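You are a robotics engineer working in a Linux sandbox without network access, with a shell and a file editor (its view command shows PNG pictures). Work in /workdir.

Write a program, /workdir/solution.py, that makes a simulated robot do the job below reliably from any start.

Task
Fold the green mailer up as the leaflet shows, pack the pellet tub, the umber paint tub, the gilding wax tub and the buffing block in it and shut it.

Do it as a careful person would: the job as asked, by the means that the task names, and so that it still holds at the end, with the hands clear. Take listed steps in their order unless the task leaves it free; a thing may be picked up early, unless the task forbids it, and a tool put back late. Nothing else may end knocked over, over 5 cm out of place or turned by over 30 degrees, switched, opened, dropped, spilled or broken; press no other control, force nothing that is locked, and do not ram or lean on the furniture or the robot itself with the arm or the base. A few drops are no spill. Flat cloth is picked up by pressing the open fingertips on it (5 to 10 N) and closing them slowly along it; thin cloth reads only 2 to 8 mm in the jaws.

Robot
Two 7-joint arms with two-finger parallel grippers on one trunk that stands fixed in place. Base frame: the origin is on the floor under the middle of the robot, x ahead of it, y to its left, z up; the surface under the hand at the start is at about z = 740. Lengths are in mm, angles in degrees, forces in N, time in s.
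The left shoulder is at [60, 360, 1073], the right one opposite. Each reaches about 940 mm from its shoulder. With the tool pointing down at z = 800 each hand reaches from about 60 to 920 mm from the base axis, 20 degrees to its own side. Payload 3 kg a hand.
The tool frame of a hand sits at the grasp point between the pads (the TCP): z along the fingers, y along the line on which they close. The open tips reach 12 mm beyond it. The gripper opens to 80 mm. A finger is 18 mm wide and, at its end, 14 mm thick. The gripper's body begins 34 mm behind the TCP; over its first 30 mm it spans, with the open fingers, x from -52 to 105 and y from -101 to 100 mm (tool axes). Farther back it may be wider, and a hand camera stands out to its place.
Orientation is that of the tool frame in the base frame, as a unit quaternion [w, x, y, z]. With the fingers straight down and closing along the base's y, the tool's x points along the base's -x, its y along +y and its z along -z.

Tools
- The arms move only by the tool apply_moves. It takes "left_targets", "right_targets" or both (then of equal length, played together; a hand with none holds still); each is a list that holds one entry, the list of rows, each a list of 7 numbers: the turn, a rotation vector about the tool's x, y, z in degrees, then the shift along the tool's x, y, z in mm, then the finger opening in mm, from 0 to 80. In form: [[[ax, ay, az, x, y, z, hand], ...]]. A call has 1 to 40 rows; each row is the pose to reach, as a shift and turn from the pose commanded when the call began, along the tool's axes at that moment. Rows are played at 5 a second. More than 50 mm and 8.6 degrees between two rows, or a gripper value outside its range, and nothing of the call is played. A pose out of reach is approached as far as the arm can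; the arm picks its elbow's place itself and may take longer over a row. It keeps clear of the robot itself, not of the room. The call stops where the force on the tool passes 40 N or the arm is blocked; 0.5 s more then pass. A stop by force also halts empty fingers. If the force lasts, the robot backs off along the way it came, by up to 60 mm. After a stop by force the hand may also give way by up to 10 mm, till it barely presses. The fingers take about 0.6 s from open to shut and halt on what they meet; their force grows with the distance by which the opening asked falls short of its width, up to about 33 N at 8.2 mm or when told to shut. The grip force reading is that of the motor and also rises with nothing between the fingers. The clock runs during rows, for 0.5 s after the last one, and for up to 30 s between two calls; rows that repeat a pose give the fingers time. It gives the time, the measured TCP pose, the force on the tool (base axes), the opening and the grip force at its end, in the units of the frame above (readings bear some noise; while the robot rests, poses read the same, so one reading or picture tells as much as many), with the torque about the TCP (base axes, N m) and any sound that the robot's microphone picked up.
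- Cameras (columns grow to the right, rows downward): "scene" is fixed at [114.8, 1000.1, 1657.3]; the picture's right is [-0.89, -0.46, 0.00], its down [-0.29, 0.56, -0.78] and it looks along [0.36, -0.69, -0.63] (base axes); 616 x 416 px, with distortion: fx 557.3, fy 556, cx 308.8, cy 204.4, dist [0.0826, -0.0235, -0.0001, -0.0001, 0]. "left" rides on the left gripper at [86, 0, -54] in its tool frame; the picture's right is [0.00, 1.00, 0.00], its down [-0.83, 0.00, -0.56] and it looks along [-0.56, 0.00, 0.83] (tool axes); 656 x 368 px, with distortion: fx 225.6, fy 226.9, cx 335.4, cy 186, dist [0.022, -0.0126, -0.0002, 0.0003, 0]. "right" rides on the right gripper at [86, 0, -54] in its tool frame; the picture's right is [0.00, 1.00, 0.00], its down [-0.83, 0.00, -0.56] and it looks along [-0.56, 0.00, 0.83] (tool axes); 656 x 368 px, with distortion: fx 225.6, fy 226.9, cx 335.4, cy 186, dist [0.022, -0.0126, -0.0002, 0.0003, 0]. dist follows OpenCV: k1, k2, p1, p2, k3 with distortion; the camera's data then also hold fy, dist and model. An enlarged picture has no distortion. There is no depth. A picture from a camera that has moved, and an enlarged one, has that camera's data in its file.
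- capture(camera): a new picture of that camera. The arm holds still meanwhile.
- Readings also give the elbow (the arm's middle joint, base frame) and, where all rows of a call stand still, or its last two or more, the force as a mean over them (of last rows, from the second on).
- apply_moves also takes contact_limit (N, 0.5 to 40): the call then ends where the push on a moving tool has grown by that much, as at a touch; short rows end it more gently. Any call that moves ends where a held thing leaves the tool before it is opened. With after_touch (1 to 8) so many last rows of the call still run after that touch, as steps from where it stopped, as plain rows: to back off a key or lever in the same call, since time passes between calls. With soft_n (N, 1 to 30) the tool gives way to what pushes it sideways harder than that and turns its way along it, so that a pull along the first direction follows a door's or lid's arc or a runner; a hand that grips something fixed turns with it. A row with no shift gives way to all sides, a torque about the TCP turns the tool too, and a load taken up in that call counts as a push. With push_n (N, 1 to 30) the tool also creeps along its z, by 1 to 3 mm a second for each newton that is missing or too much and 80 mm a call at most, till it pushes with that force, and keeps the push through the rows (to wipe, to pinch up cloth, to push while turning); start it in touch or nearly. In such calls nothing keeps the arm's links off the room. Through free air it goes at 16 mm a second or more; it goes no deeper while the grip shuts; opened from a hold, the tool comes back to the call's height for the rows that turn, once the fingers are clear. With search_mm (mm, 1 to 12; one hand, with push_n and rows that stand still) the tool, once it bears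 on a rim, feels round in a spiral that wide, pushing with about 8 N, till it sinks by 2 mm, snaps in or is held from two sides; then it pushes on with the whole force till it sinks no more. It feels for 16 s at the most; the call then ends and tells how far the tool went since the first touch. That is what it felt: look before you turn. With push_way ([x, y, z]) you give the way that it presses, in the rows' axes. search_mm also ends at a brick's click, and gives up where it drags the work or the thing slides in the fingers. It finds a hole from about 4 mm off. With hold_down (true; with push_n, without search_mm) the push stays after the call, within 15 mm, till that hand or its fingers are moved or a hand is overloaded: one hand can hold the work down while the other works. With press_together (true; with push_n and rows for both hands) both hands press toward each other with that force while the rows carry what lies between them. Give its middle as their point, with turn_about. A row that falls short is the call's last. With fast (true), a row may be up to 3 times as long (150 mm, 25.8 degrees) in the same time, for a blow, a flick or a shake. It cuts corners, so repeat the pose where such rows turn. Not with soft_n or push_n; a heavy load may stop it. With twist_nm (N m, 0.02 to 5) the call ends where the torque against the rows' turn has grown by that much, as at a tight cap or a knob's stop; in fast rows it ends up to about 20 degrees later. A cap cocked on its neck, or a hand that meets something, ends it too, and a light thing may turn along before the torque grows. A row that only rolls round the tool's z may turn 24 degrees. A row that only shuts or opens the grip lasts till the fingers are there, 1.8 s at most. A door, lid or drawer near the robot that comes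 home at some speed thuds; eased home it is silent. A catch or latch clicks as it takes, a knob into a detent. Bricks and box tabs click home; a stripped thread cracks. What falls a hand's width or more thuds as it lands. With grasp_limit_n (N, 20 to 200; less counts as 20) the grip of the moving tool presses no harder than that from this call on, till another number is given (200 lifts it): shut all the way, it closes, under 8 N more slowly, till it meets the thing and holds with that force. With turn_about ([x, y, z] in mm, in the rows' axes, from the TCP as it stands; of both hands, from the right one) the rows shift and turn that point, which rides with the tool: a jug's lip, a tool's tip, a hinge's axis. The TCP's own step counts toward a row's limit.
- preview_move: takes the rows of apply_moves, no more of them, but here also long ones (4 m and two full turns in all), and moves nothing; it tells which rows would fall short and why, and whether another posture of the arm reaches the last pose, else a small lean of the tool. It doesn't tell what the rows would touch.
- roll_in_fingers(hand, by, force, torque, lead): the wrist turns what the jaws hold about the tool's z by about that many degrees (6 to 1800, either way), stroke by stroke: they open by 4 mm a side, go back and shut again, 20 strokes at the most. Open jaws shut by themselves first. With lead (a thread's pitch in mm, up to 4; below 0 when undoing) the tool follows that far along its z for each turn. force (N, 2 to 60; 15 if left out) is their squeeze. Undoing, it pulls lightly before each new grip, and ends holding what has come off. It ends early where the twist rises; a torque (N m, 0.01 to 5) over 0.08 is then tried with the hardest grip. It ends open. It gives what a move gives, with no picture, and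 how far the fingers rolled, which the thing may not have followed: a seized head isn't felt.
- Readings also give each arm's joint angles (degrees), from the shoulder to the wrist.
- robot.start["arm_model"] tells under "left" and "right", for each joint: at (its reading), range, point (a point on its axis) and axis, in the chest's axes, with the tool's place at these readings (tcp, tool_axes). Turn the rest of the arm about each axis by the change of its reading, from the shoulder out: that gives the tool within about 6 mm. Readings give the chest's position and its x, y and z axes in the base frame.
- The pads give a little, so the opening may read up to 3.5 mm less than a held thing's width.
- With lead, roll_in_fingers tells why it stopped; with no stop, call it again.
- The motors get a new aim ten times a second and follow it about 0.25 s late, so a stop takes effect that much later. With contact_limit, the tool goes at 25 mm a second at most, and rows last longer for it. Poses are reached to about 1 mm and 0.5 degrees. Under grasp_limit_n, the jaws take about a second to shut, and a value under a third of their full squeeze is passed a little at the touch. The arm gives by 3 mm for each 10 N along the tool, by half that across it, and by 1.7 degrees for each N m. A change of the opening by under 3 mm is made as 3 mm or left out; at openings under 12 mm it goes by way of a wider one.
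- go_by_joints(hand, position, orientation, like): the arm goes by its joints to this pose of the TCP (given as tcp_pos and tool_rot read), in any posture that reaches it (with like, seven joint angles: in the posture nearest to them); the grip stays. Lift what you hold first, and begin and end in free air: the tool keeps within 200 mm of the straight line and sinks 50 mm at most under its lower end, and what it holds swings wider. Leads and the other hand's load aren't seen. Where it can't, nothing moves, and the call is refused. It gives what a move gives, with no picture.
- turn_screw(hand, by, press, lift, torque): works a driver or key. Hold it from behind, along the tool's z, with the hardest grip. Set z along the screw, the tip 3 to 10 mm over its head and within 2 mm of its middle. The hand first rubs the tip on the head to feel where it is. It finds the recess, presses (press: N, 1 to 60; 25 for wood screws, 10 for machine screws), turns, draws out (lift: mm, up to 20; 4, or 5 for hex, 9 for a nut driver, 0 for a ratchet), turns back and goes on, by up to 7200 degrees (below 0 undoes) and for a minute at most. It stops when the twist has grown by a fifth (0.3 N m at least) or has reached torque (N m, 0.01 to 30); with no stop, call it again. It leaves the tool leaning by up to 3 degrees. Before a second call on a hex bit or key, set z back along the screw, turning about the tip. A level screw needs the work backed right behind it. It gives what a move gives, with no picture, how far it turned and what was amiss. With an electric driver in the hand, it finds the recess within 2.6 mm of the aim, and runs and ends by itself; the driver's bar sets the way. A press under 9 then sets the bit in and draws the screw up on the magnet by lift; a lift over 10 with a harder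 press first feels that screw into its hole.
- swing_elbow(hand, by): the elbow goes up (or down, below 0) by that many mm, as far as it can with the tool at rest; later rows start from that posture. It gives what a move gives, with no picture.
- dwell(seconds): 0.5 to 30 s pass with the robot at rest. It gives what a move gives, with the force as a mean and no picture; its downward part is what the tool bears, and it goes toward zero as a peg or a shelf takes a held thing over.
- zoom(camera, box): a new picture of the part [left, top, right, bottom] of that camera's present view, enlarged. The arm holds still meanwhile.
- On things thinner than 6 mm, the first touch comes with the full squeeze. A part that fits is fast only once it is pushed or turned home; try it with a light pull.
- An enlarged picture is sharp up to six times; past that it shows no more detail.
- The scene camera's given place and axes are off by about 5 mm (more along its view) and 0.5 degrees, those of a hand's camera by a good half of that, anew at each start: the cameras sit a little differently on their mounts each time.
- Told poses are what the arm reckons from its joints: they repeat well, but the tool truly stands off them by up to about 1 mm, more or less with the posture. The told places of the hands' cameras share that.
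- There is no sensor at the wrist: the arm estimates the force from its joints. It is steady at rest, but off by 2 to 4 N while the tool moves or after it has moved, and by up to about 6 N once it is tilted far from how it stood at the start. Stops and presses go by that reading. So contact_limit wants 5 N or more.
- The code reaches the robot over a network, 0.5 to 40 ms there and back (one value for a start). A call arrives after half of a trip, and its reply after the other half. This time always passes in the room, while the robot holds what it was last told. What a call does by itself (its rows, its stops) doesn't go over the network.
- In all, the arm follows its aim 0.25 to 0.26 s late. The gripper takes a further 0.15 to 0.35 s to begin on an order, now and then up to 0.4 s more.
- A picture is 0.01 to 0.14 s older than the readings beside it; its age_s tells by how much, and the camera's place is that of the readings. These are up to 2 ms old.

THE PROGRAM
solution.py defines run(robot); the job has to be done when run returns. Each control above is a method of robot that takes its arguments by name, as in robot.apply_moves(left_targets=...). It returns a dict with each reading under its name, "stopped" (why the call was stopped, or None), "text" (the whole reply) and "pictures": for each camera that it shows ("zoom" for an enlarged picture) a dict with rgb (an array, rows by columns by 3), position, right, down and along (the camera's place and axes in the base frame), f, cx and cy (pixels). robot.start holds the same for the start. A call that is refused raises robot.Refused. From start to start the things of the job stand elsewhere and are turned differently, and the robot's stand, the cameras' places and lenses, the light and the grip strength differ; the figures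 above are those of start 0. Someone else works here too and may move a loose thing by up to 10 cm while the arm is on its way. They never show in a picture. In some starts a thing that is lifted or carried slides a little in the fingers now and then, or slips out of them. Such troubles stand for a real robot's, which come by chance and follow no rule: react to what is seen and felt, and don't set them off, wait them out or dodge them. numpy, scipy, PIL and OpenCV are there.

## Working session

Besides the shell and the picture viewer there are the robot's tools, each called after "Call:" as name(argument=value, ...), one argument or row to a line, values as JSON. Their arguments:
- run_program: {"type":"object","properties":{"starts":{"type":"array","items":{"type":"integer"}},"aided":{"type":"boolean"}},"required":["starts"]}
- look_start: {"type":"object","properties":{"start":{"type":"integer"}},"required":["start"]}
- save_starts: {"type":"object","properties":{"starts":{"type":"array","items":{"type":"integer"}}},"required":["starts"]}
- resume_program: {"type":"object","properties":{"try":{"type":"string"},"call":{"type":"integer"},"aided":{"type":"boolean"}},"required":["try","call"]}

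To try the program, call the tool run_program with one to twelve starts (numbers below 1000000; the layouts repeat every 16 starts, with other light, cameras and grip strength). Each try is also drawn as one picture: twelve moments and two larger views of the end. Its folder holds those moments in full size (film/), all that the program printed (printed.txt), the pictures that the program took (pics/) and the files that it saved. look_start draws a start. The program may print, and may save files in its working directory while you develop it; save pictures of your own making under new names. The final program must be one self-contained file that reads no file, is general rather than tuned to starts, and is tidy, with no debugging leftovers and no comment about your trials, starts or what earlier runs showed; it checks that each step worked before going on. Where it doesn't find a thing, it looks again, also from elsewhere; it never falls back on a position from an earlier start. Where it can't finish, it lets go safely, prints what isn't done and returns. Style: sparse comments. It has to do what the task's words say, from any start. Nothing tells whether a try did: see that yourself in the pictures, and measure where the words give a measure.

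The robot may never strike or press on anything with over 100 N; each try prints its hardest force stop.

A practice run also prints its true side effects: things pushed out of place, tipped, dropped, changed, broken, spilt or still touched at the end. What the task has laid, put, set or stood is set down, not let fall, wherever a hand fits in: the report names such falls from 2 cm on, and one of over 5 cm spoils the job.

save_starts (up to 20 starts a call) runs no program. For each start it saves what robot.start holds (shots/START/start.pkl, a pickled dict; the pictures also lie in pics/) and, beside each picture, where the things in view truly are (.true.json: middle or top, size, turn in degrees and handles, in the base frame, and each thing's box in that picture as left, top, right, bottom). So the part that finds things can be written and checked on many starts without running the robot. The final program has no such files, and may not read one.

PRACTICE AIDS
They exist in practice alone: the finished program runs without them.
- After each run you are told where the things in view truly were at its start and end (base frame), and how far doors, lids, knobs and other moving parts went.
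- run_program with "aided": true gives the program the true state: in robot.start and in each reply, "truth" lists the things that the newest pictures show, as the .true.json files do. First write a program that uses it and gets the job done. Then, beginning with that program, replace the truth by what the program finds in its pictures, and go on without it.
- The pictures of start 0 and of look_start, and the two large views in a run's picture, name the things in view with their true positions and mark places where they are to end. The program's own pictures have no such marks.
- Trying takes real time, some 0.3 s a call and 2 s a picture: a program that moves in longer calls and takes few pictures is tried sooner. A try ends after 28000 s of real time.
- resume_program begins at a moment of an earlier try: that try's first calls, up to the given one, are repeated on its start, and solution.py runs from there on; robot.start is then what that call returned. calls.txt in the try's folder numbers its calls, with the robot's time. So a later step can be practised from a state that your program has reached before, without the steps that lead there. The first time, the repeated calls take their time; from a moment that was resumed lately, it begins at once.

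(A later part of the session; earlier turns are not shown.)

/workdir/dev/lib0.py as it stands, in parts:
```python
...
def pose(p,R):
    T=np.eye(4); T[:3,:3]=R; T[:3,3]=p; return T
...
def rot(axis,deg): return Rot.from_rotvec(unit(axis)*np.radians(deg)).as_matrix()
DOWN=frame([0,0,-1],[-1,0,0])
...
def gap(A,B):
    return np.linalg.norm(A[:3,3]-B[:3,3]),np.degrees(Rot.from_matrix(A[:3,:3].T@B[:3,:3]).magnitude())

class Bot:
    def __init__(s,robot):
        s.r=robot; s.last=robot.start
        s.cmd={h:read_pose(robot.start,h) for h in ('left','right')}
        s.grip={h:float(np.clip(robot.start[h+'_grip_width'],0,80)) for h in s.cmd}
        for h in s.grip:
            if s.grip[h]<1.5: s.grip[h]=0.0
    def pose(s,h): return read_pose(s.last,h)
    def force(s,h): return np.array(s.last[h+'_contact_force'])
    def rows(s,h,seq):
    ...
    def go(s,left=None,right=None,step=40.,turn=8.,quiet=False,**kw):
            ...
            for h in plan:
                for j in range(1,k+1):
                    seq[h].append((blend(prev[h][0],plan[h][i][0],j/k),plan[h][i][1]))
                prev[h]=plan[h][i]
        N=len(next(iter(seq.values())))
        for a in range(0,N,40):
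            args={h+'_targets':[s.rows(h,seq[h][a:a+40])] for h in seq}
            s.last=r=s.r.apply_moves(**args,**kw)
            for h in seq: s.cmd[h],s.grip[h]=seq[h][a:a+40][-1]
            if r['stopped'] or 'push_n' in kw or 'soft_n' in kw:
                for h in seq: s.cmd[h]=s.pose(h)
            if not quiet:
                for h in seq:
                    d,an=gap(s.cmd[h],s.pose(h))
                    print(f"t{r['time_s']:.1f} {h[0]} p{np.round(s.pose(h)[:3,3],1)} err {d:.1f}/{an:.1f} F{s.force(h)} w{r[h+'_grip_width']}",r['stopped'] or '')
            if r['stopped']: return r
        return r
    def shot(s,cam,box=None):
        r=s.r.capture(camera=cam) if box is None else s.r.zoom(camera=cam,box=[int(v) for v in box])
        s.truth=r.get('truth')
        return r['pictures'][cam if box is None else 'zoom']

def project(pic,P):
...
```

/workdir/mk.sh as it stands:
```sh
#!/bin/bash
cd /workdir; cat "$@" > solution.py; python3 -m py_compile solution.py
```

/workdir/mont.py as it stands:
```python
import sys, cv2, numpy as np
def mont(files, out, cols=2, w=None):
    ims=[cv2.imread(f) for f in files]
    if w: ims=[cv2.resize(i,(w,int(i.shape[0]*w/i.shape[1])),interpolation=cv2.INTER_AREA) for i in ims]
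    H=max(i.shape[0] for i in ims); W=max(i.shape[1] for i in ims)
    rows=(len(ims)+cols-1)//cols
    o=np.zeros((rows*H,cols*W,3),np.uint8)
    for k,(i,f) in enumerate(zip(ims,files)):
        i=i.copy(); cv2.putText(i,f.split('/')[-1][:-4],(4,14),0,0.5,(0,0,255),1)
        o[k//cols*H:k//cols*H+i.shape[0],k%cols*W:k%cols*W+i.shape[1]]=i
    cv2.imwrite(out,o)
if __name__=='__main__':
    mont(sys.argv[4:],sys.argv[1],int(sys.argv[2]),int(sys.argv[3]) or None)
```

View /workdir/pics/a.png

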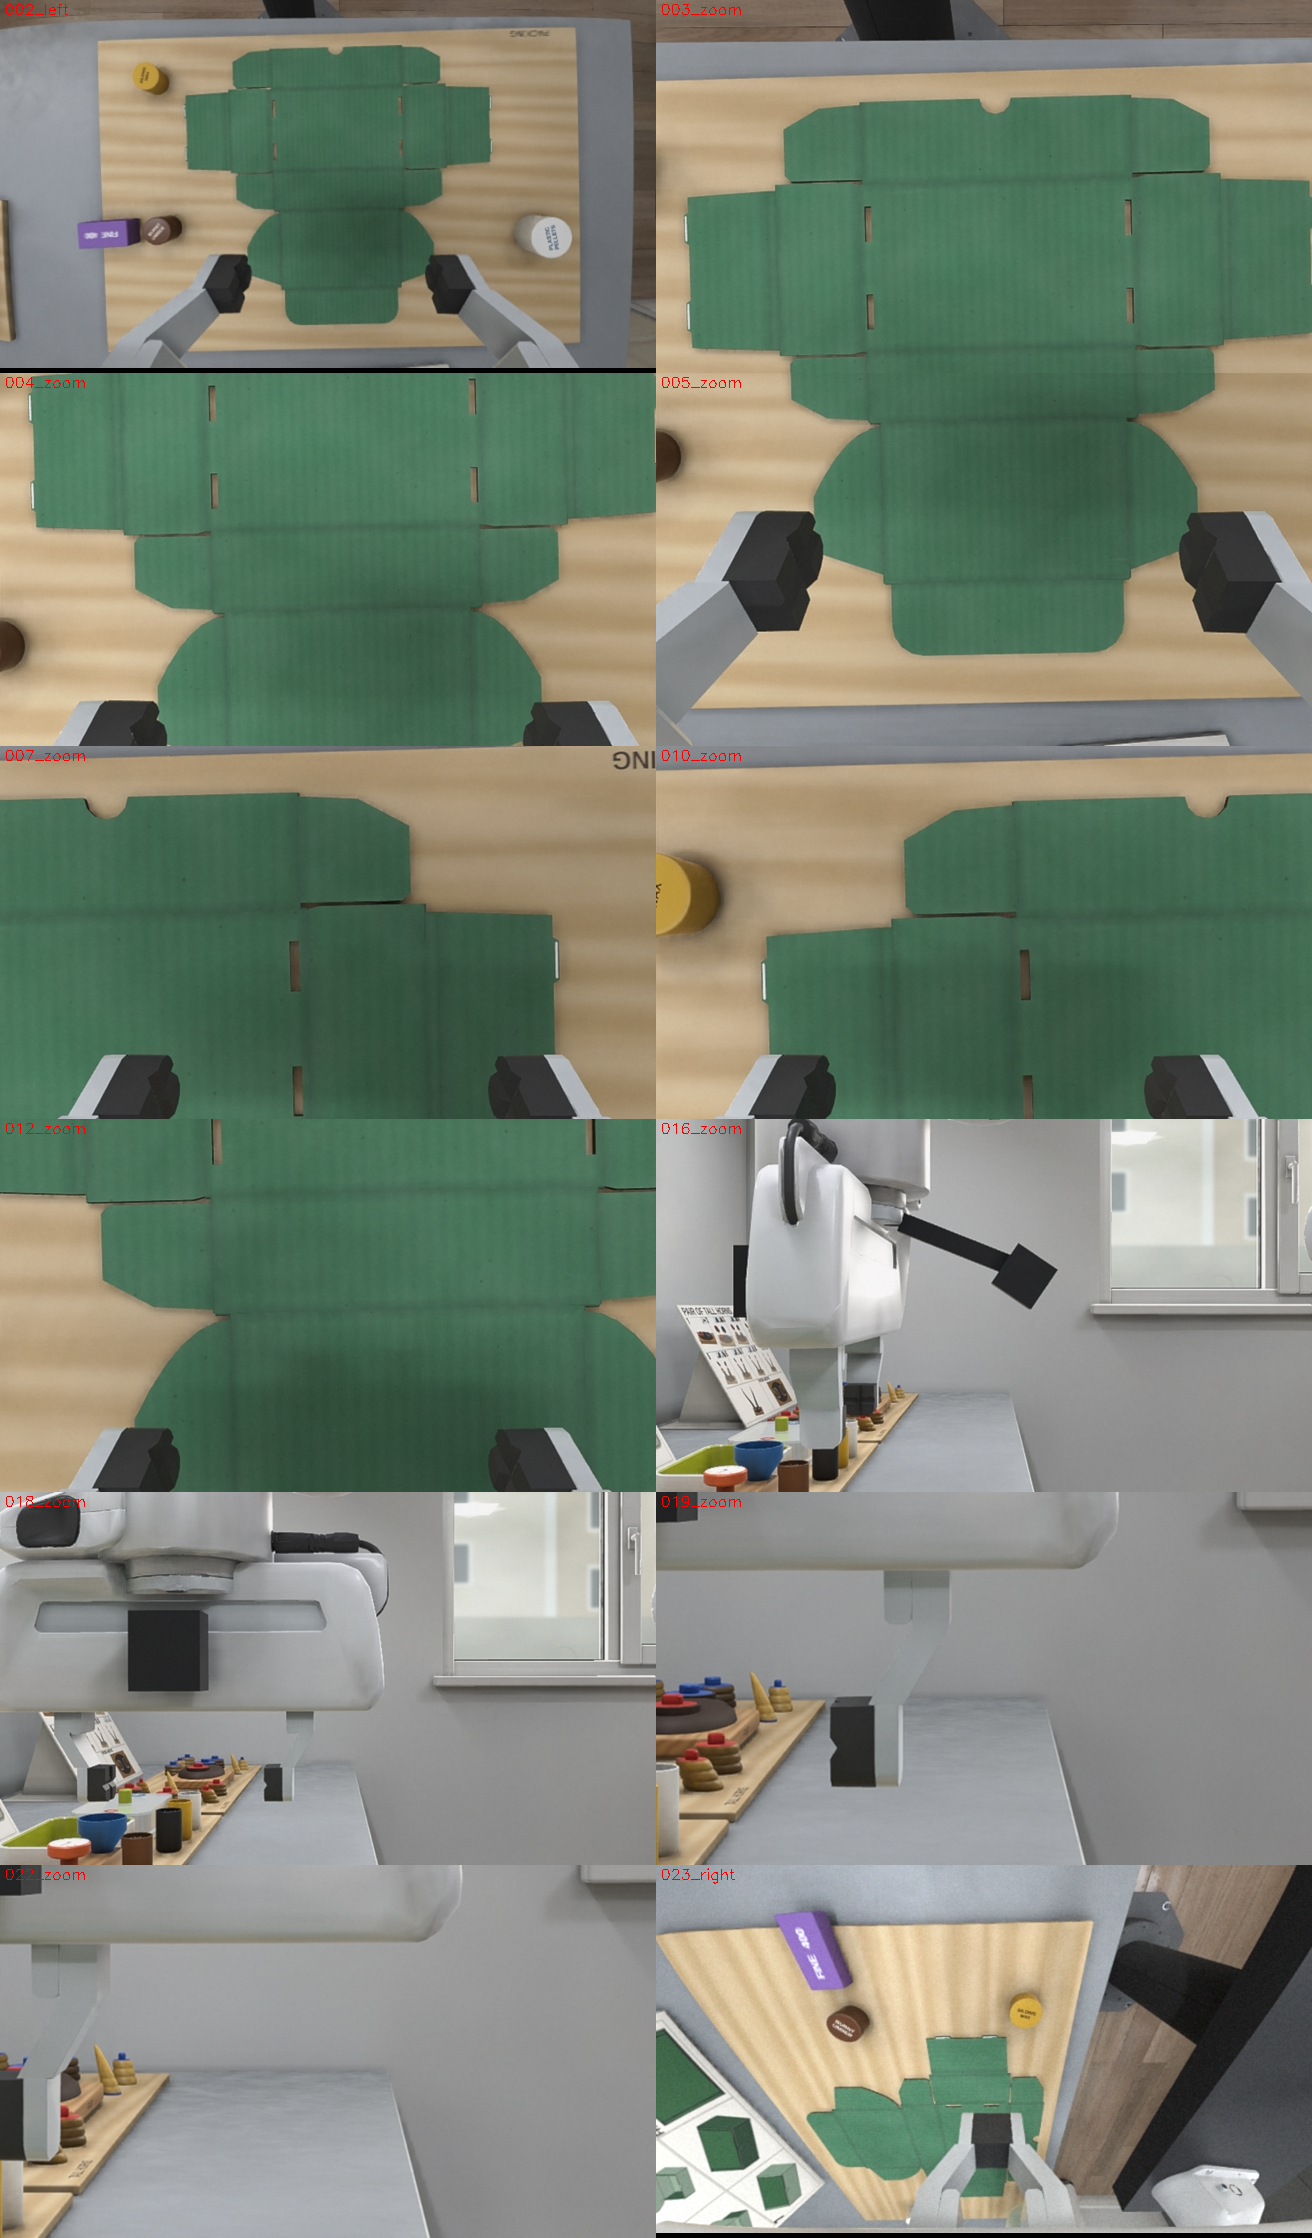

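```bash
cd /workdir; cat > dev/an.py <<'E'
import sys; sys.path.insert(0,'/workdir/dev')
from lib0 import *
def load(f):
    f=f[:-4] if f.endswith('.png') else f
    d=json.load(open(f+'.json')); d={k:(np.array(v) if isinstance(v,list) else v) for k,v in d.items()}
    d['rgb']=cv2.imread(f+'.png')[:,:,::-1]; return d
def ortho(pic,o,ex,ey,xr,yr,s):
    xs=np.arange(xr[0],xr[1],1/s); ys=np.arange(yr[0],yr[1],1/s)
    X,Y=np.meshgrid(xs,ys); P=np.array(o)+X[...,None]*np.array(ex)+Y[...,None]*np.array(ey)
    uv=project(pic,P.reshape(-1,3)).reshape(*X.shape,2).astype(np.float32)
    return cv2.remap(np.ascontiguousarray(pic['rgb'][:,:,::-1]),uv[...,0],uv[...,1],cv2.INTER_CUBIC)
def grid(im,xr,yr,s,d=10):
    o=im.copy()
    for x in range(int(np.ceil(xr[0]/d))*d,int(xr[1]),d):
        u=int(round((x-xr[0])*s)); cv2.line(o,(u,0),(u,im.shape[0]),(0,0,255),1)
    for y in range(int(np.ceil(yr[0]/d))*d,int(yr[1]),d):
        v=int(round((y-yr[0])*s)); cv2.line(o,(0,v),(im.shape[1],v),(0,0,255),1)
    o=cv2.addWeighted(o,.25,im,.75,0)
    for x in range(int(np.ceil(xr[0]/d/2))*d*2,int(xr[1]),2*d): cv2.putText(o,str(x),(int((x-xr[0])*s)-10,12),0,.4,(255,0,0),1)
    for y in range(int(np.ceil(yr[0]/d/2))*d*2,int(yr[1]),2*d): cv2.putText(o,str(y),(0,int((y-yr[0])*s)+4),0,.4,(255,0,0),1)
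    return o
E
cat > tmp.py <<'E'
from dev.an import *
D='runs/003_start9/pics/'
a=np.radians(1.2); ex=np.array([np.cos(a),np.sin(a),0]); ey=np.array([-np.sin(a),np.cos(a),0]); o=[548,164,752]
s=4
A=grid(ortho(load(D+'007_zoom'),o,ey,ex,(-20,240),(-130,20),s),(-20,240),(-130,20),s)
B=grid(ortho(load(D+'005_zoom'),o,ey,ex,(-20,240),(50,300),s),(-20,240),(50,300),s)
cv2.imwrite('pics/a.png',np.vstack([A,B]))
print({k:v for k,v in load(D+'016_zoom').items() if k!='rgb'})
s=4
A=grid(ortho(load(D+'016_zoom'),[520,-120,950],[-1,0,0],[0,0,-1],(-80,130),(-150,30),s),(-80,130),(-150,30),s)
B=grid(ortho(load(D+'018_zoom'),[520,-120,950],[-1,0,0],[0,0,-1],(-80,130),(-150,30),s),(-80,130),(-150,30),s)
cv2.imwrite('pics/b.png',np.vstack([A,B]))
E
python3 tmp.py
```

```text
{'position': array([444.7, 247.2, 999.1]), 'right': array([-1.0e+00, -5.0e-04,  1.8e-03]), 'down': array([-1.8e-03,  1.0e-04, -1.0e+00]), 'along': array([ 5.e-04, -1.e+00, -1.e-04]), 'f': 706.3, 'cx': 329.3, 'cy': 189.5, 'age_s': 0.027}
```

View /workdir/pics/a.png

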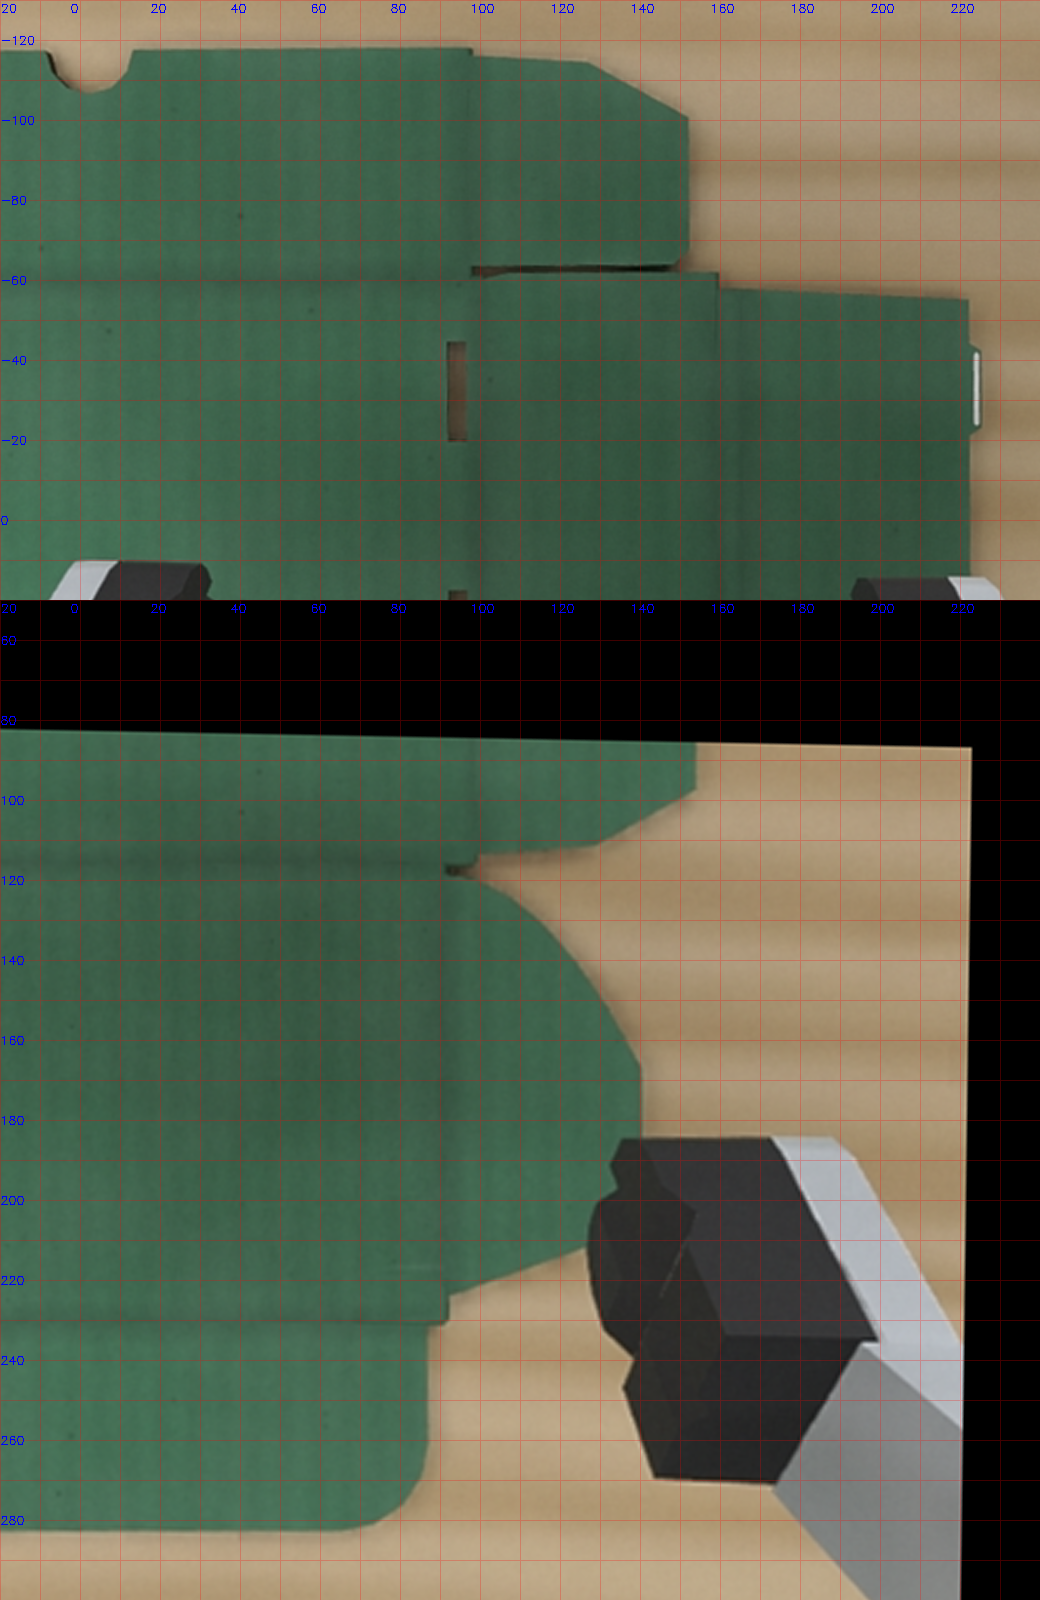

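View /workdir/pics/b.png

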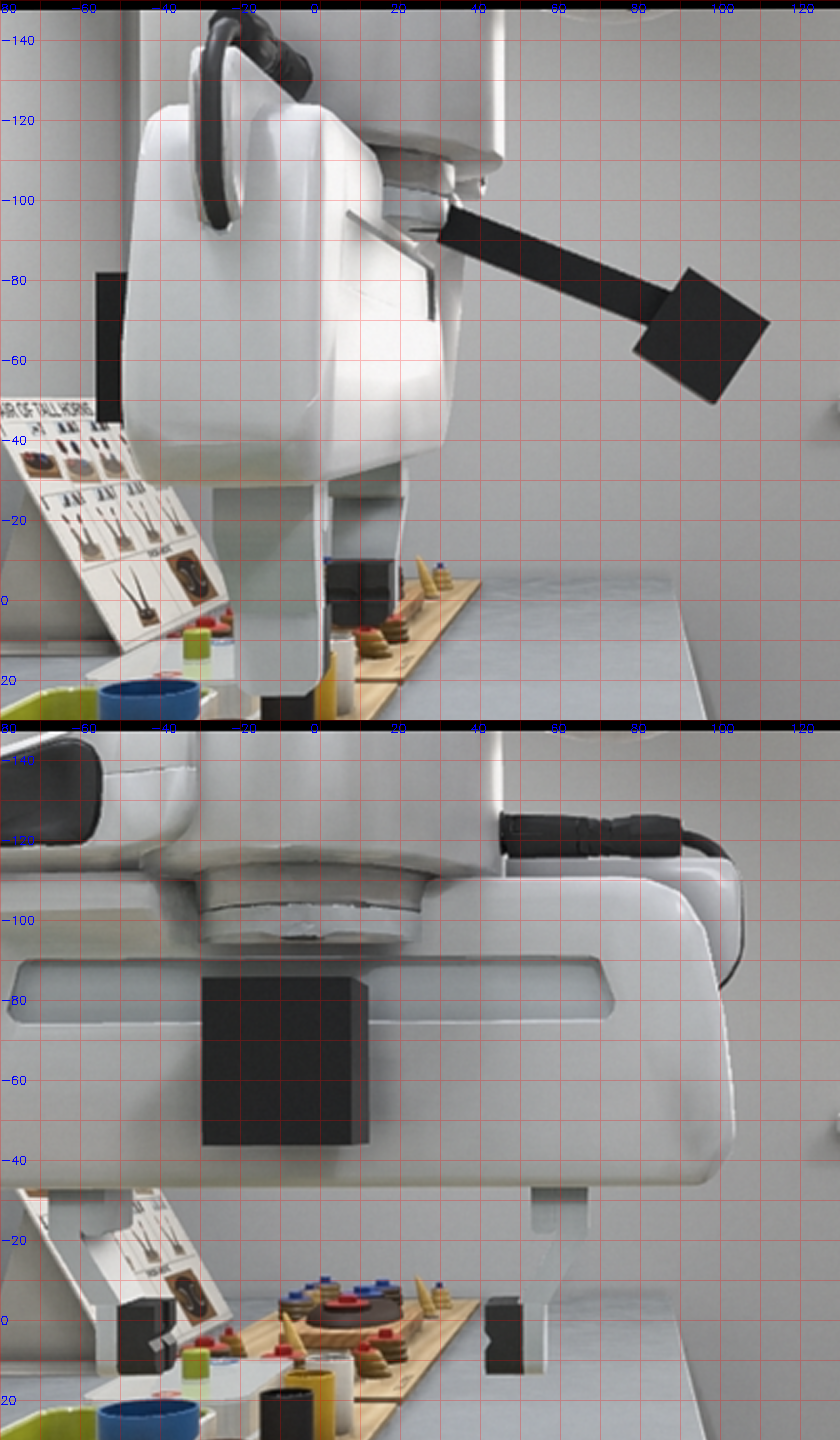

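```bash
cd /workdir
python3 - <<'E'
s=open('/workdir/dev/lib0.py').read()
s=s.replace("""            if r['stopped'] or 'push_n' in kw or 'soft_n' in kw:
                for h in seq: s.cmd[h]=s.pose(h)
""","""            for h in seq:
                d,an=gap(s.cmd[h],s.pose(h))
                if d>8 or an>4: print('SHORT',h,round(d,1),round(an,1),r['text'][:150].split('time_s')[0]); s.cmd[h]=s.pose(h)
            if r['stopped'] or 'push_n' in kw or 'soft_n' in kw:
                for h in seq: s.cmd[h]=s.pose(h)
""")
s=s.replace("""p{np.round(s.pose(h)[:3,3],1)} err""","""p{np.round(s.tip(h),1)} err""")
s=s.replace("""    def force(s,h)""","""    def tip(s,h): return (np.linalg.inv(s.M)@s.pose(h)@[0,0,12,1])[:3]
    def at(s,p,R=None,off=(0,0,12)):
        return s.M@pose(np.array(p,float)-R@np.array(off,float),R)
    def state(s,tag='',cam='scene',box=None):
        if cam: s.shot(cam,box)
        else: s.truth=s.last.get('truth')
        o=[]
        for t in s.truth or []:
            n=t['name']
            if n=='green mailer': o.insert(0,f"M{t['centre']} y{t['yaw']+90} t{t['tilt']}")
            elif 'now' in t and abs(t['now'])>0.5: o.append(''.join(w[0] for w in n.split()[2:]).upper()+f"={t['now']:.0f}")
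        print('##',tag,' '.join(o[:1]+sorted(o[1:])))
    def force(s,h)""")
s=s.replace("s.r=robot; s.last=robot.start","s.r=robot; s.last=robot.start; s.M=np.eye(4)")
s+='''
def tool(yaw=0,lean=0,side=0):
    """yaw 0: camera to -X. lean>0: body leans to camera side. side>0: body leans to tool +y"""
    return rot([0,0,1],yaw)@DOWN@rot([0,1,0],-lean)@rot([1,0,0],side)
def set_frame(b,x,y,a): b.M=pose([x,y,749],rot([0,0,1],a))
'''
open('/workdir/dev/lib0.py','w').write(s)
E
cat > dev/e2.py <<'E'

def run(robot):
    b=Bot(robot); set_frame(b,548,164,1.2)
    RL=tool(-90); RR=tool(0)
    b.go(left=(b.at([0,190,150],RL),70),right=(b.at([-135,-60,150],RR),0))
    b.go(left=b.at([0,190,10],RL),right=b.at([-135,-60,10],RR))
    b.go(left=[b.at([0,190,0],RL)]*3,step=3)
    for z in (4,2,1,0,-1):
        b.go(right=[b.at([-135,-60,z],RR)]*3)
    b.go(right=[b.at([-135,-60,0.7],RR)]*3)
    for x in (-128,-127,-126,-125,-124):
        b.go(right=[b.at([x,-60,0.7],RR)]*3)
    box=[230,170,500,380]
    b.state('touch',box=box)
    for a in (5,10,20,30,45):
        r=56.3
        b.go(right=[b.at([-59-r*np.cos(np.radians(a))-9,-60,0.7+r*np.sin(np.radians(a))],RR)]*3,step=2)
        b.state(a,box=box if a in (10,30) else None,cam='scene' if a in (10,30) else None)
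    b.go(right=[b.at([-68,-60,35],RR)]*3,step=4)
    b.state('90',box=box)
    b.go(right=[b.at([-130,-60,35],RR)]*3,step=10)
    b.state('rel',box=box)
    b.last=robot.dwell(seconds=5); b.state('wait',cam=None)
E
./mk.sh dev/lib0.py dev/e2.py
```

```text
(no output)
```

Call:
run_program(
  starts=[9],
  aided=true,
)

```text
start 9: the program ran to its end; ended at 39 s after 27 calls; force stops 0; side effects: kit box left inner is still touched; picture: runs/004_start9/film.png
truly, at the start (base frame, mm): green mailer middle [548.0, 164.0, 750.0], turned -89.0 degrees; pellet tub middle [699.0, 447.0, 764.0], turned -168.0 degrees; green mailer inside top [552.0, 164.0, 752.0], turned -89.0 degrees; umber paint tub middle [690.0, -82.0, 762.0], turned 137.0 degrees; gilding wax tub middle [480.0, -99.0, 760.0], turned 167.0 degrees; buffing block middle [696.0, -161.0, 760.0], turned -86.0 degrees; green mailer left outer wall middle [545.0, 291.0, 750.0], turned to 0.0 degrees (shut 90.0, open 0.0); green mailer left front ear middle [458.0, 283.0, 750.0], turned to -0.0 degrees (shut 90.0, open 0.0); green mailer left wall top middle [544.0, 324.0, 750.0], turned to -0.0 degrees (shut 90.0, open 0.0); green mailer left inner wall middle [543.0, 355.0, 750.0], turned to -0.0 degrees (shut 90.0, open 0.0); green mailer front wall middle [460.0, 162.0, 750.0], turned to 0.0 degrees (shut 90.0, open 0.0); green mailer left back ear middle [632.0, 287.0, 750.0], turned to 0.0 degrees (shut 90.0, open 0.0); green mailer right inner wall middle [552.0, -28.0, 750.0], turned to -0.0 degrees (shut 90.0, open 0.0); green mailer back wall middle [636.0, 166.0, 750.0], turned to -0.0 degrees (shut 90.0, open 0.0); packing board middle [639.0, 166.0, 744.0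], turned -89.0 degrees; green mailer right wall top middle [551.0, 4.0, 750.0], turned to -0.0 degrees (shut 90.0, open 0.0)
truly, at the end (base frame, mm): green mailer middle [549.0, 164.0, 750.0], turned -89.0 degrees; pellet tub middle [699.0, 447.0, 764.0], turned -168.0 degrees; green mailer inside top [553.0, 164.0, 752.0], turned -89.0 degrees; umber paint tub middle [690.0, -82.0, 762.0], turned 137.0 degrees; gilding wax tub middle [480.0, -99.0, 760.0], turned 167.0 degrees; buffing block middle [696.0, -161.0, 760.0], turned -86.0 degrees; green mailer left inner wall middle [544.0, 356.0, 750.0], turned to 0.0 degrees (shut 90.0, open 0.0); green mailer left wall top middle [545.0, 324.0, 750.0], turned to -0.0 degrees (shut 90.0, open 0.0); green mailer left outer wall middle [545.0, 292.0, 750.0], turned to -0.0 degrees (shut 90.0, open 0.0); green mailer front wall middle [461.0, 162.0, 751.0], turned to 0.3 degrees (shut 90.0, open 0.0); green mailer right front ear middle [465.0, 41.0, 751.0], turned to 0.0 degrees (shut 90.0, open 0.0); green mailer left back ear middle [632.0, 288.0, 750.0], turned to 0.0 degrees (shut 90.0, open 0.0); green mailer left front ear middle [459.0, 283.0, 751.0], turned to -0.0 degrees (shut 90.0, open 0.0); green mailer right outer wall middle [552.0, 37.0, 750.0], turned to -0.0 degrees (shut 90.0, open 0.0); green mailer right wall top middle [553.0, 4.0, 750.0], turned to -0.0 degrees (shut 90.0, open 0.0); green mailer right inner wall middle [554.0, -27.0, 750.0], turned to -0.0 degrees (shut 90.0, open 0.0)
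truly, parts that move: green mailer left outer wall turns from 90 (shut) to 0 (open) degrees: 0 at the start, 0 to 0 on the way, -0 at the end; green mailer left front ear turns from 90 (shut) to 0 (open) degrees: -0 at the start, -0 to -0 on the way, -0 at the end; green mailer left wall top turns from 90 (shut) to 0 (open) degrees: -0 at the start, -0 to -0 on the way, -0 at the end; green mailer left inner wall turns from 90 (shut) to 0 (open) degrees: -0 at the start, -0 to -0 on the way, 0 at the end; green mailer front wall turns from 90 (shut) to 0 (open) degrees: 0 at the start, 0 to 0.3 on the way, 0.3 at the end; green mailer left back ear turns from 90 (shut) to 0 (open) degrees: 0 at the start, 0 to 0 on the way, 0 at the end; green mailer right inner wall turns from 90 (shut) to 0 (open) degrees: -0 at the start, -0 to -0 on the way, -0 at the end; green mailer back wall turns from 90 (shut) to 0 (open) degrees: -0 at the start, -0 to -0 on the way, -0 at the end
t2.9 l p[  0.7 189.5 149.7] err 1.0/0.4 F[ 0.2 -1.2  0.2] w69.9 
t2.9 r p[-135.3  -60.6  150.3] err 0.7/0.4 F[-0.1 -0.4  1.1] w0.0 
t4.3 l p[  0.5 189.2  10.3] err 1.0/0.3 F[ 0.5 -0.3  0.6] w69.9 
t4.3 r p[-136.1  -60.1   10.5] err 1.2/0.2 F[-1.4 -0.1  0.6] w0.0 
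t6.0 l p[  0.9 189.4   2.6] err 2.8/0.2 F[ 0.4 -2.7  7. ] w69.7 
t7.1 r p[-135.3  -60.5    4.6] err 0.9/0.3 F[-0.8 -1.3 -0.2] w0.0 
t8.2 r p[-135.4  -60.4    2.3] err 0.7/0.3 F[-0.5  0.6  0.6] w0.0 
t9.3 r p[-135.5  -60.5    1.4] err 0.9/0.3 F[ 0.1  0.2 -0.4] w0.0 
t10.4 r p[-135.7  -60.5    0.5] err 1.1/0.3 F[-0.7  0.3 -0.4] w0.0 
t11.6 r p[-135.7  -60.5    0.4] err 1.7/0.3 F[-0.7  0.   2.1] w0.0 
t12.7 r p[-135.9  -60.6    0.5] err 1.1/0.3 F[-0.7  0.1 -0.4] w0.0 
t13.8 r p[-128.6  -60.     0.4] err 0.7/0.3 F[-1.6  0.4  0. ] w0.0 
t14.9 r p[-127.2  -60.6    0.6] err 0.6/0.3 F[-1.6  0.5 -1. ] w0.0 
t16.0 r p[-126.7  -60.1    0.6] err 0.8/0.3 F[-1.2 -0.1  0.1] w0.0 
t17.1 r p[-125.4  -60.5    0.8] err 0.6/0.2 F[-1.9  0.3  0.3] w0.0 
t18.3 r p[-124.9  -60.2    0.7] err 0.9/0.3 F[-2.6  0.2  0.1] w0.0 
## touch M[549.0, 164.0, 750.0] y2.0 t0
t19.8 r p[-124.4  -59.9    5.8] err 0.5/0.3 F[-0.3 -0.3 -0.2] w0.0 
## 5 M[549.0, 164.0, 751.0] y2.0 t0
t21.3 r p[-123.9  -59.9   11.1] err 0.8/0.3 F[-1.3  0.6 -0.7] w0.0 
## 10 M[549.0, 164.0, 751.0] y2.0 t0
t23.3 r p[-121.3  -60.1   20.2] err 0.5/0.3 F[ 0.4 -0.5 -0.3] w0.0 
## 20 M[549.0, 164.0, 751.0] y2.0 t0
t25.2 r p[-116.8  -60.2   29. ] err 0.3/0.3 F[-0.8 -1.2 -1.1] w0.0 
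## 30 M[549.0, 164.0, 751.0] y2.0 t0
t27.7 r p[-107.9  -60.2   40.5] err 0.2/0.3 F[ 0.1  0.  -0.5] w0.0 
## 45 M[549.0, 164.0, 751.0] y2.0 t0
t30.9 r p[-67.9 -60.3  35.4] err 0.5/0.3 F[-1.  -0.3  1.5] w0.0 
## 90 M[549.0, 164.0, 750.0] y2.0 t0
t33.2 r p[-130.3  -60.6   35.6] err 0.9/0.3 F[ 0.5 -0.6  0.6] w0.0 
## rel M[549.0, 164.0, 750.0] y2.0 t0
## wait M[549.0, 164.0, 750.0] y1.0 t0
```

```bash
cd /workdir; ls runs runs/004_start9/pics | tr '\n' ' '; python3 mont.py pics/a.png 2 0 $(ls runs/004_start9/pics/0*zoom.png | head -4)
```

```text
runs: 002_start9 003_start9 004_start9  runs/004_start9/pics: 000_left.json 000_left.png 000_right.json 000_right.png 000_scene.json 000_scene.png 018_zoom.json 018_zoom.png 021_zoom.json 021_zoom.png 025_zoom.json 025_zoom.png 029_zoom.json 029_zoom.png 031_zoom.json 031_zoom.png 
```

View /workdir/pics/a.png

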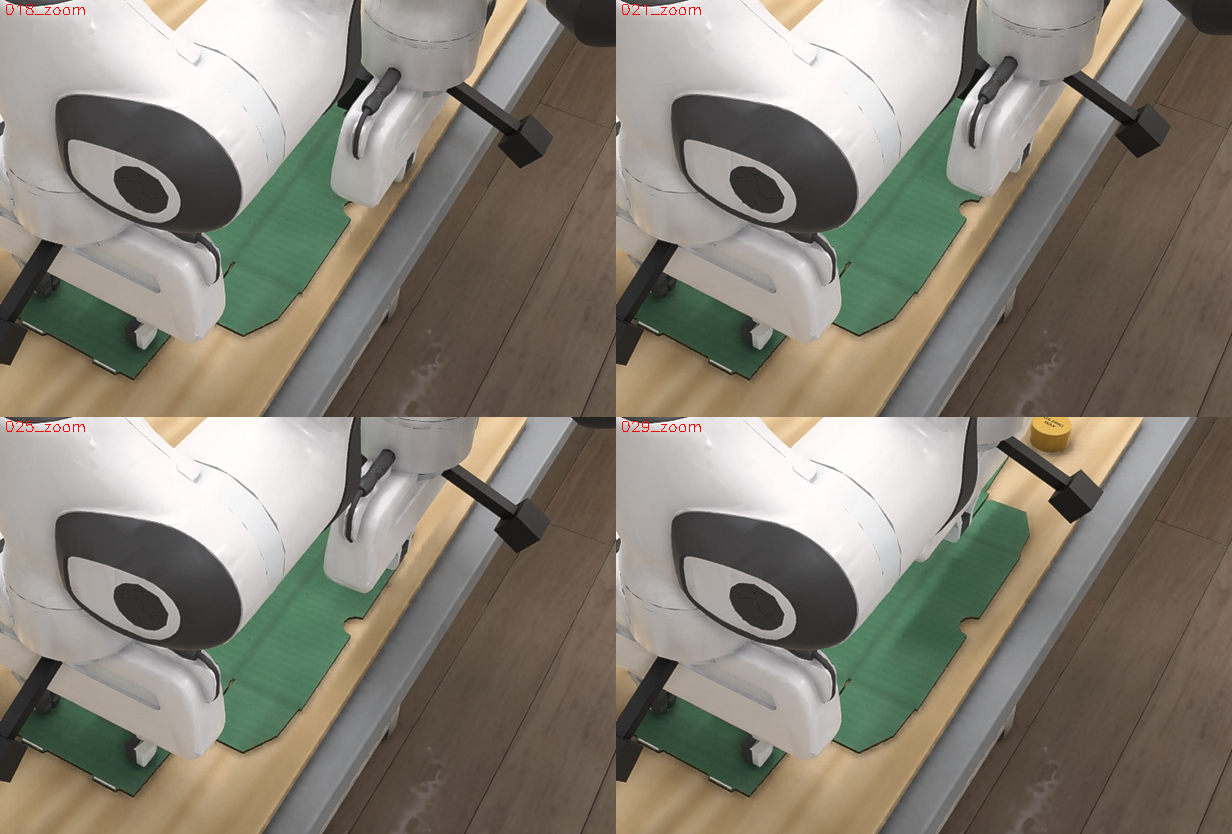

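```bash
cd /workdir; cat > dev/e2.py <<'E'

def run(robot):
    b=Bot(robot); set_frame(b,548,164,1.2)
    b.go(left=b.at([60,0,240],tool(0,-25)))
    b.state('top',cam='left'); print([t['name'][13:] for t in b.truth])
    RL=tool(0,-30); RR=tool(0,3)
    b.go(left=(b.at([40,0,100],RL,(-9,0,12)),60),right=(b.at([-130,-40,100],RR,(-9,0,12)),0))
    b.go(left=b.at([40,0,10],RL,(-9,0,12)),right=b.at([-130,-40,10],RR,(-9,0,12)))
    b.go(left=[b.at([40,0,-4],RL,(-9,0,12))]*3,step=3)
    def R(x,z,lean=3): return b.at([x,-40,z],tool(0,lean),(-9,0,12))
    b.go(right=[R(-122,1.2)]*3,step=3)
    for x in (-118,-116,-115,-114):
        b.go(right=[R(x,1.2)]*3)
    box=[230,170,500,380]
    b.state('touch',cam=None)
    for a in (3,6,10,15,20,30,45):
        r=55
        b.go(right=[R(-59-r*np.cos(np.radians(a)),1.2+r*np.sin(np.radians(a)))]*3,step=2)
        b.state(a,cam=None)
    b.go(right=[R(-75,40,20)]*3,step=4)
    b.state('70',cam=None)
    b.go(right=[R(-60,40,30)]*3,step=4)
    b.state('90',cam=None)
    b.go(right=[R(-130,40,30)]*3,step=10)
    b.state('rel',cam=None)
    b.last=robot.dwell(seconds=5); b.state('wait',cam=None)
E
./mk.sh dev/lib0.py dev/e2.py
```

```text
(no output)
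```

Call:
run_program(
  starts=[9],
  aided=true,
)

```text
start 9: the program ran to its end; ended at 38 s after 21 calls; force stops 0; side effects: kit box is still touched; picture: runs/005_start9/film.png
truly, at the start (base frame, mm): green mailer middle [548.0, 164.0, 750.0], turned -89.0 degrees; pellet tub middle [699.0, 447.0, 764.0], turned -168.0 degrees; green mailer inside top [552.0, 164.0, 752.0], turned -89.0 degrees; umber paint tub middle [690.0, -82.0, 762.0], turned 137.0 degrees; gilding wax tub middle [480.0, -99.0, 760.0], turned 167.0 degrees; buffing block middle [696.0, -161.0, 760.0], turned -86.0 degrees; green mailer left outer wall middle [545.0, 291.0, 750.0], turned to 0.0 degrees (shut 90.0, open 0.0); green mailer left front ear middle [458.0, 283.0, 750.0], turned to -0.0 degrees (shut 90.0, open 0.0); green mailer left wall top middle [544.0, 324.0, 750.0], turned to -0.0 degrees (shut 90.0, open 0.0); green mailer left inner wall middle [543.0, 355.0, 750.0], turned to -0.0 degrees (shut 90.0, open 0.0); green mailer front wall middle [460.0, 162.0, 750.0], turned to 0.0 degrees (shut 90.0, open 0.0); green mailer left back ear middle [632.0, 287.0, 750.0], turned to 0.0 degrees (shut 90.0, open 0.0); green mailer right inner wall middle [552.0, -28.0, 750.0], turned to -0.0 degrees (shut 90.0, open 0.0); green mailer back wall middle [636.0, 166.0, 750.0], turned to -0.0 degrees (shut 90.0, open 0.0); packing board middle [639.0, 166.0, 744.0], turned -89.0 degrees; green mailer right wall top middle [551.0, 4.0, 750.0], turned to -0.0 degrees (shut 90.0, open 0.0)
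truly, at the end (base frame, mm): green mailer middle [549.0, 163.0, 750.0], turned -89.0 degrees; pellet tub middle [699.0, 447.0, 764.0], turned -168.0 degrees; green mailer inside top [553.0, 164.0, 752.0], turned -89.0 degrees; umber paint tub middle [690.0, -82.0, 762.0], turned 137.0 degrees; gilding wax tub middle [480.0, -99.0, 760.0], turned 167.0 degrees; buffing block middle [696.0, -161.0, 760.0], turned -86.0 degrees; green mailer back wall middle [637.0, 165.0, 750.0], turned to 0.0 degrees (shut 90.0, open 0.0); packing board middle [639.0, 166.0, 744.0], turned -89.0 degrees; green mailer front wall middle [461.0, 161.0, 751.0], turned to 1.1 degrees (shut 90.0, open 0.0); green mailer right front ear middle [465.0, 40.0, 751.0], turned to 0.0 degrees (shut 90.0, open 0.0); green mailer right back ear middle [639.0, 44.0, 750.0], turned to 0.0 degrees (shut 90.0, open 0.0); green mailer left back ear middle [633.0, 286.0, 750.0], turned to 0.0 degrees (shut 90.0, open 0.0); green mailer right outer wall middle [552.0, 36.0, 750.0], turned to 0.0 degrees (shut 90.0, open 0.0); green mailer left outer wall middle [546.0, 291.0, 750.0], turned to 0.0 degrees (shut 90.0, open 0.0); green mailer lid middle [724.0, 167.0, 750.0], turned to -0.0 degrees (shut 90.0, open 0.0); green mailer right wall top middle [553.0, 4.0, 750.0], turned to -0.0 degrees (shut 90.0, open 0.0)
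truly, parts that move: green mailer left outer wall turns from 90 (shut) to 0 (open) degrees: 0 at the start, 0 to 0 on the way, 0 at the end; green mailer left front ear turns from 90 (shut) to 0 (open) degrees: -0 at the start, -0 to -0 on the way, -0 at the end; green mailer left wall top turns from 90 (shut) to 0 (open) degrees: -0 at the start, -0 to -0 on the way, -0 at the end; green mailer left inner wall turns from 90 (shut) to 0 (open) degrees: -0 at the start, -0 to -0 on the way, -0 at the end; green mailer front wall turns from 90 (shut) to 0 (open) degrees: 0 at the start, 0 to 1.1 on the way, 1.1 at the end; green mailer left back ear turns from 90 (shut) to 0 (open) degrees: 0 at the start, 0 to 0 on the way, 0 at the end; green mailer right inner wall turns from 90 (shut) to 0 (open) degrees: -0 at the start, -0 to -0 on the way, -0 at the end; green mailer back wall turns from 90 (shut) to 0 (open) degrees: -0 at the start, -0 to -0 on the way, 0 at the end
t2.1 l p[ 59.6   0.4 241. ] err 1.2/0.2 F[ 1.   0.8 -2.8] w80.0 
## top M[548.0, 164.0, 750.0] y1.0 t0
['', '', 'inside', 'ub', 'ub', '', 'back wall', '', 'lid', 'left back ear', 'right back ear', 'left outer wall', 'right outer wall', 'right inner wall', 'front wall', 'left lid wing']
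t5.4 l p[ 32.1  -0.3 104.1] err 0.5/0.1 F[ 0.1  0.1 -0.2] w60.1 
t5.4 r p[-139.   -40.3   99.8] err 0.4/0.2 F[-0.4 -0.4  1.7] w0.0 
t6.7 l p[32.7 -0.7 14.4] err 0.9/0.1 F[1.  0.  0.1] w60.1 
t6.7 r p[-138.7  -40.4    9.5] err 0.5/0.2 F[-1.2 -0.5 -0.8] w0.0 
t8.6 l p[32.8 -0.5  6.9] err 6.5/0.0 F[-5.7  3.1 16.9] w59.8 
t10.3 r p[-132.   -40.1    1.3] err 1.1/0.2 F[-1.3  1.6 -0.1] w0.0 
t11.4 r p[-127.3  -40.1    0.8] err 0.3/0.3 F[-0.9 -0.3 -1.8] w0.0 
t12.5 r p[-125.4  -39.8    0.7] err 0.4/0.2 F[-2.7 -0.5 -1.4] w0.0 
t13.7 r p[-125.3  -40.1    0.7] err 1.3/0.3 F[-4.5 -0.4 -1.5] w0.0 
t14.8 r p[-124.8  -39.7    1. ] err 1.8/0.3 F[-4.4 -0.6 -1.1] w0.0 
## touch M[549.0, 163.0, 750.0] y1.0 t0
t16.1 r p[-124.9  -39.9    3.4] err 1.9/0.3 F[-3.3 -0.9 -0.5] w0.0 
## 3 M[549.0, 163.0, 750.0] y1.0 t0 FW=1
t17.4 r p[-122.7  -40.     6.5] err 0.1/0.3 F[ 0.8 -0.4 -0.3] w0.0 
## 6 M[549.0, 163.0, 750.0] y1.0 t0 FW=1
t18.7 r p[-122.5  -39.7   10.6] err 0.5/0.3 F[-1.3  0.6  0.1] w0.0 
## 10 M[549.0, 163.0, 750.0] y1.0 t0 FW=1
t20.2 r p[-121.4  -40.8   15.2] err 0.8/0.3 F[-1.5  0.8  0.2] w0.0 
## 15 M[549.0, 163.0, 750.0] y1.0 t0 FW=1
t21.8 r p[-120.6  -40.2   19.6] err 0.9/0.2 F[-1.8 -0.5  0.3] w0.0 
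## 20 M[549.0, 163.0, 750.0] y1.0 t0 FW=1
t23.7 r p[-116.   -40.3   28.3] err 0.4/0.3 F[-2.  -0.2 -0.9] w0.0 
## 30 M[549.0, 163.0, 750.0] y1.0 t0 FW=1
t26.2 r p[-107.3  -40.1   39.4] err 0.4/0.3 F[-0.1 -0.3 -1. ] w0.0 
## 45 M[549.0, 163.0, 750.0] y1.0 t0 FW=1
t28.3 r p[-83.5 -40.4  37.2] err 0.5/0.3 F[-0.3  2.1 -0.1] w0.0 
## 70 M[549.0, 163.0, 750.0] y1.0 t0 FW=1
t30.0 r p[-68.3 -40.5  35.5] err 0.7/0.2 F[-0.4  0.2 -1.6] w0.0 
## 90 M[549.0, 163.0, 750.0] y1.0 t0 FW=1
t32.3 r p[-138.1  -40.6   35.6] err 0.7/0.2 F[-0.2 -0.8 -1. ] w0.0 
## rel M[549.0, 163.0, 750.0] y1.0 t0 FW=1
## wait M[549.0, 163.0, 750.0] y1.0 t0 FW=1
```

```bash
cd /workdir; cat > dev/e2.py <<'E'

def run(robot):
    b=Bot(robot); set_frame(b,548,164,1.2)
    b.go(left=b.at([60,0,240],tool(0,-25)),quiet=True)
    b.state('top',cam='left')
    RL=tool(0,-15); RR=tool(0,0)
    def R(x,z,lean=0): return b.at([x,-40,z],tool(0,lean),(-9,0,12))
    b.go(left=(b.at([45,0,100],RL,(-9,0,12)),80),right=(R(-130,100),0),quiet=True)
    b.go(left=b.at([45,0,10],RL,(-9,0,12)),right=R(-130,10),quiet=True)
    b.go(left=[b.at([45,0,-6.5],RL,(-9,0,12))]*3,step=3)
    for d in (5,8,11):
        b.go(right=[R(-124,10),R(-122,0.)],step=10,quiet=True)
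        b.go(right=[R(-117+d,0.)]*3,step=2)
        print(b.force('left'))
        for a in (2,4,8,14):
            r=58-d
            b.go(right=[R(-59-r*np.cos(np.radians(a)),0.+58*np.sin(np.radians(a)))]*2,step=1)
            b.state(a,cam=None)
        fw=[t['now'] for t in b.last['truth'] if t['name'].endswith('front wall')][0]
        if fw>10: break
    else: return
    b.go(right=[R(-59-55*np.cos(np.radians(a)),58*np.sin(np.radians(a))) for a in (20,30)],step=2)
    b.state(30,cam=None)
    b.go(right=[R(-130,25)]*3,step=10)
    b.state('rel',cam=None)
    for x in (-90,-75,-60):
        b.go(right=[R(-130,12),R(x,15,20)]+[R(x,15,20)]*2,step=5)
        b.state('push',cam=None)
        b.go(right=[R(-130,15)]*3,step=10)
        b.state('rel',cam=None)
    b.last=robot.dwell(seconds=5); b.state('wait',cam=None)
E
./mk.sh dev/lib0.py dev/e2.py
```

```text
(no output)
```

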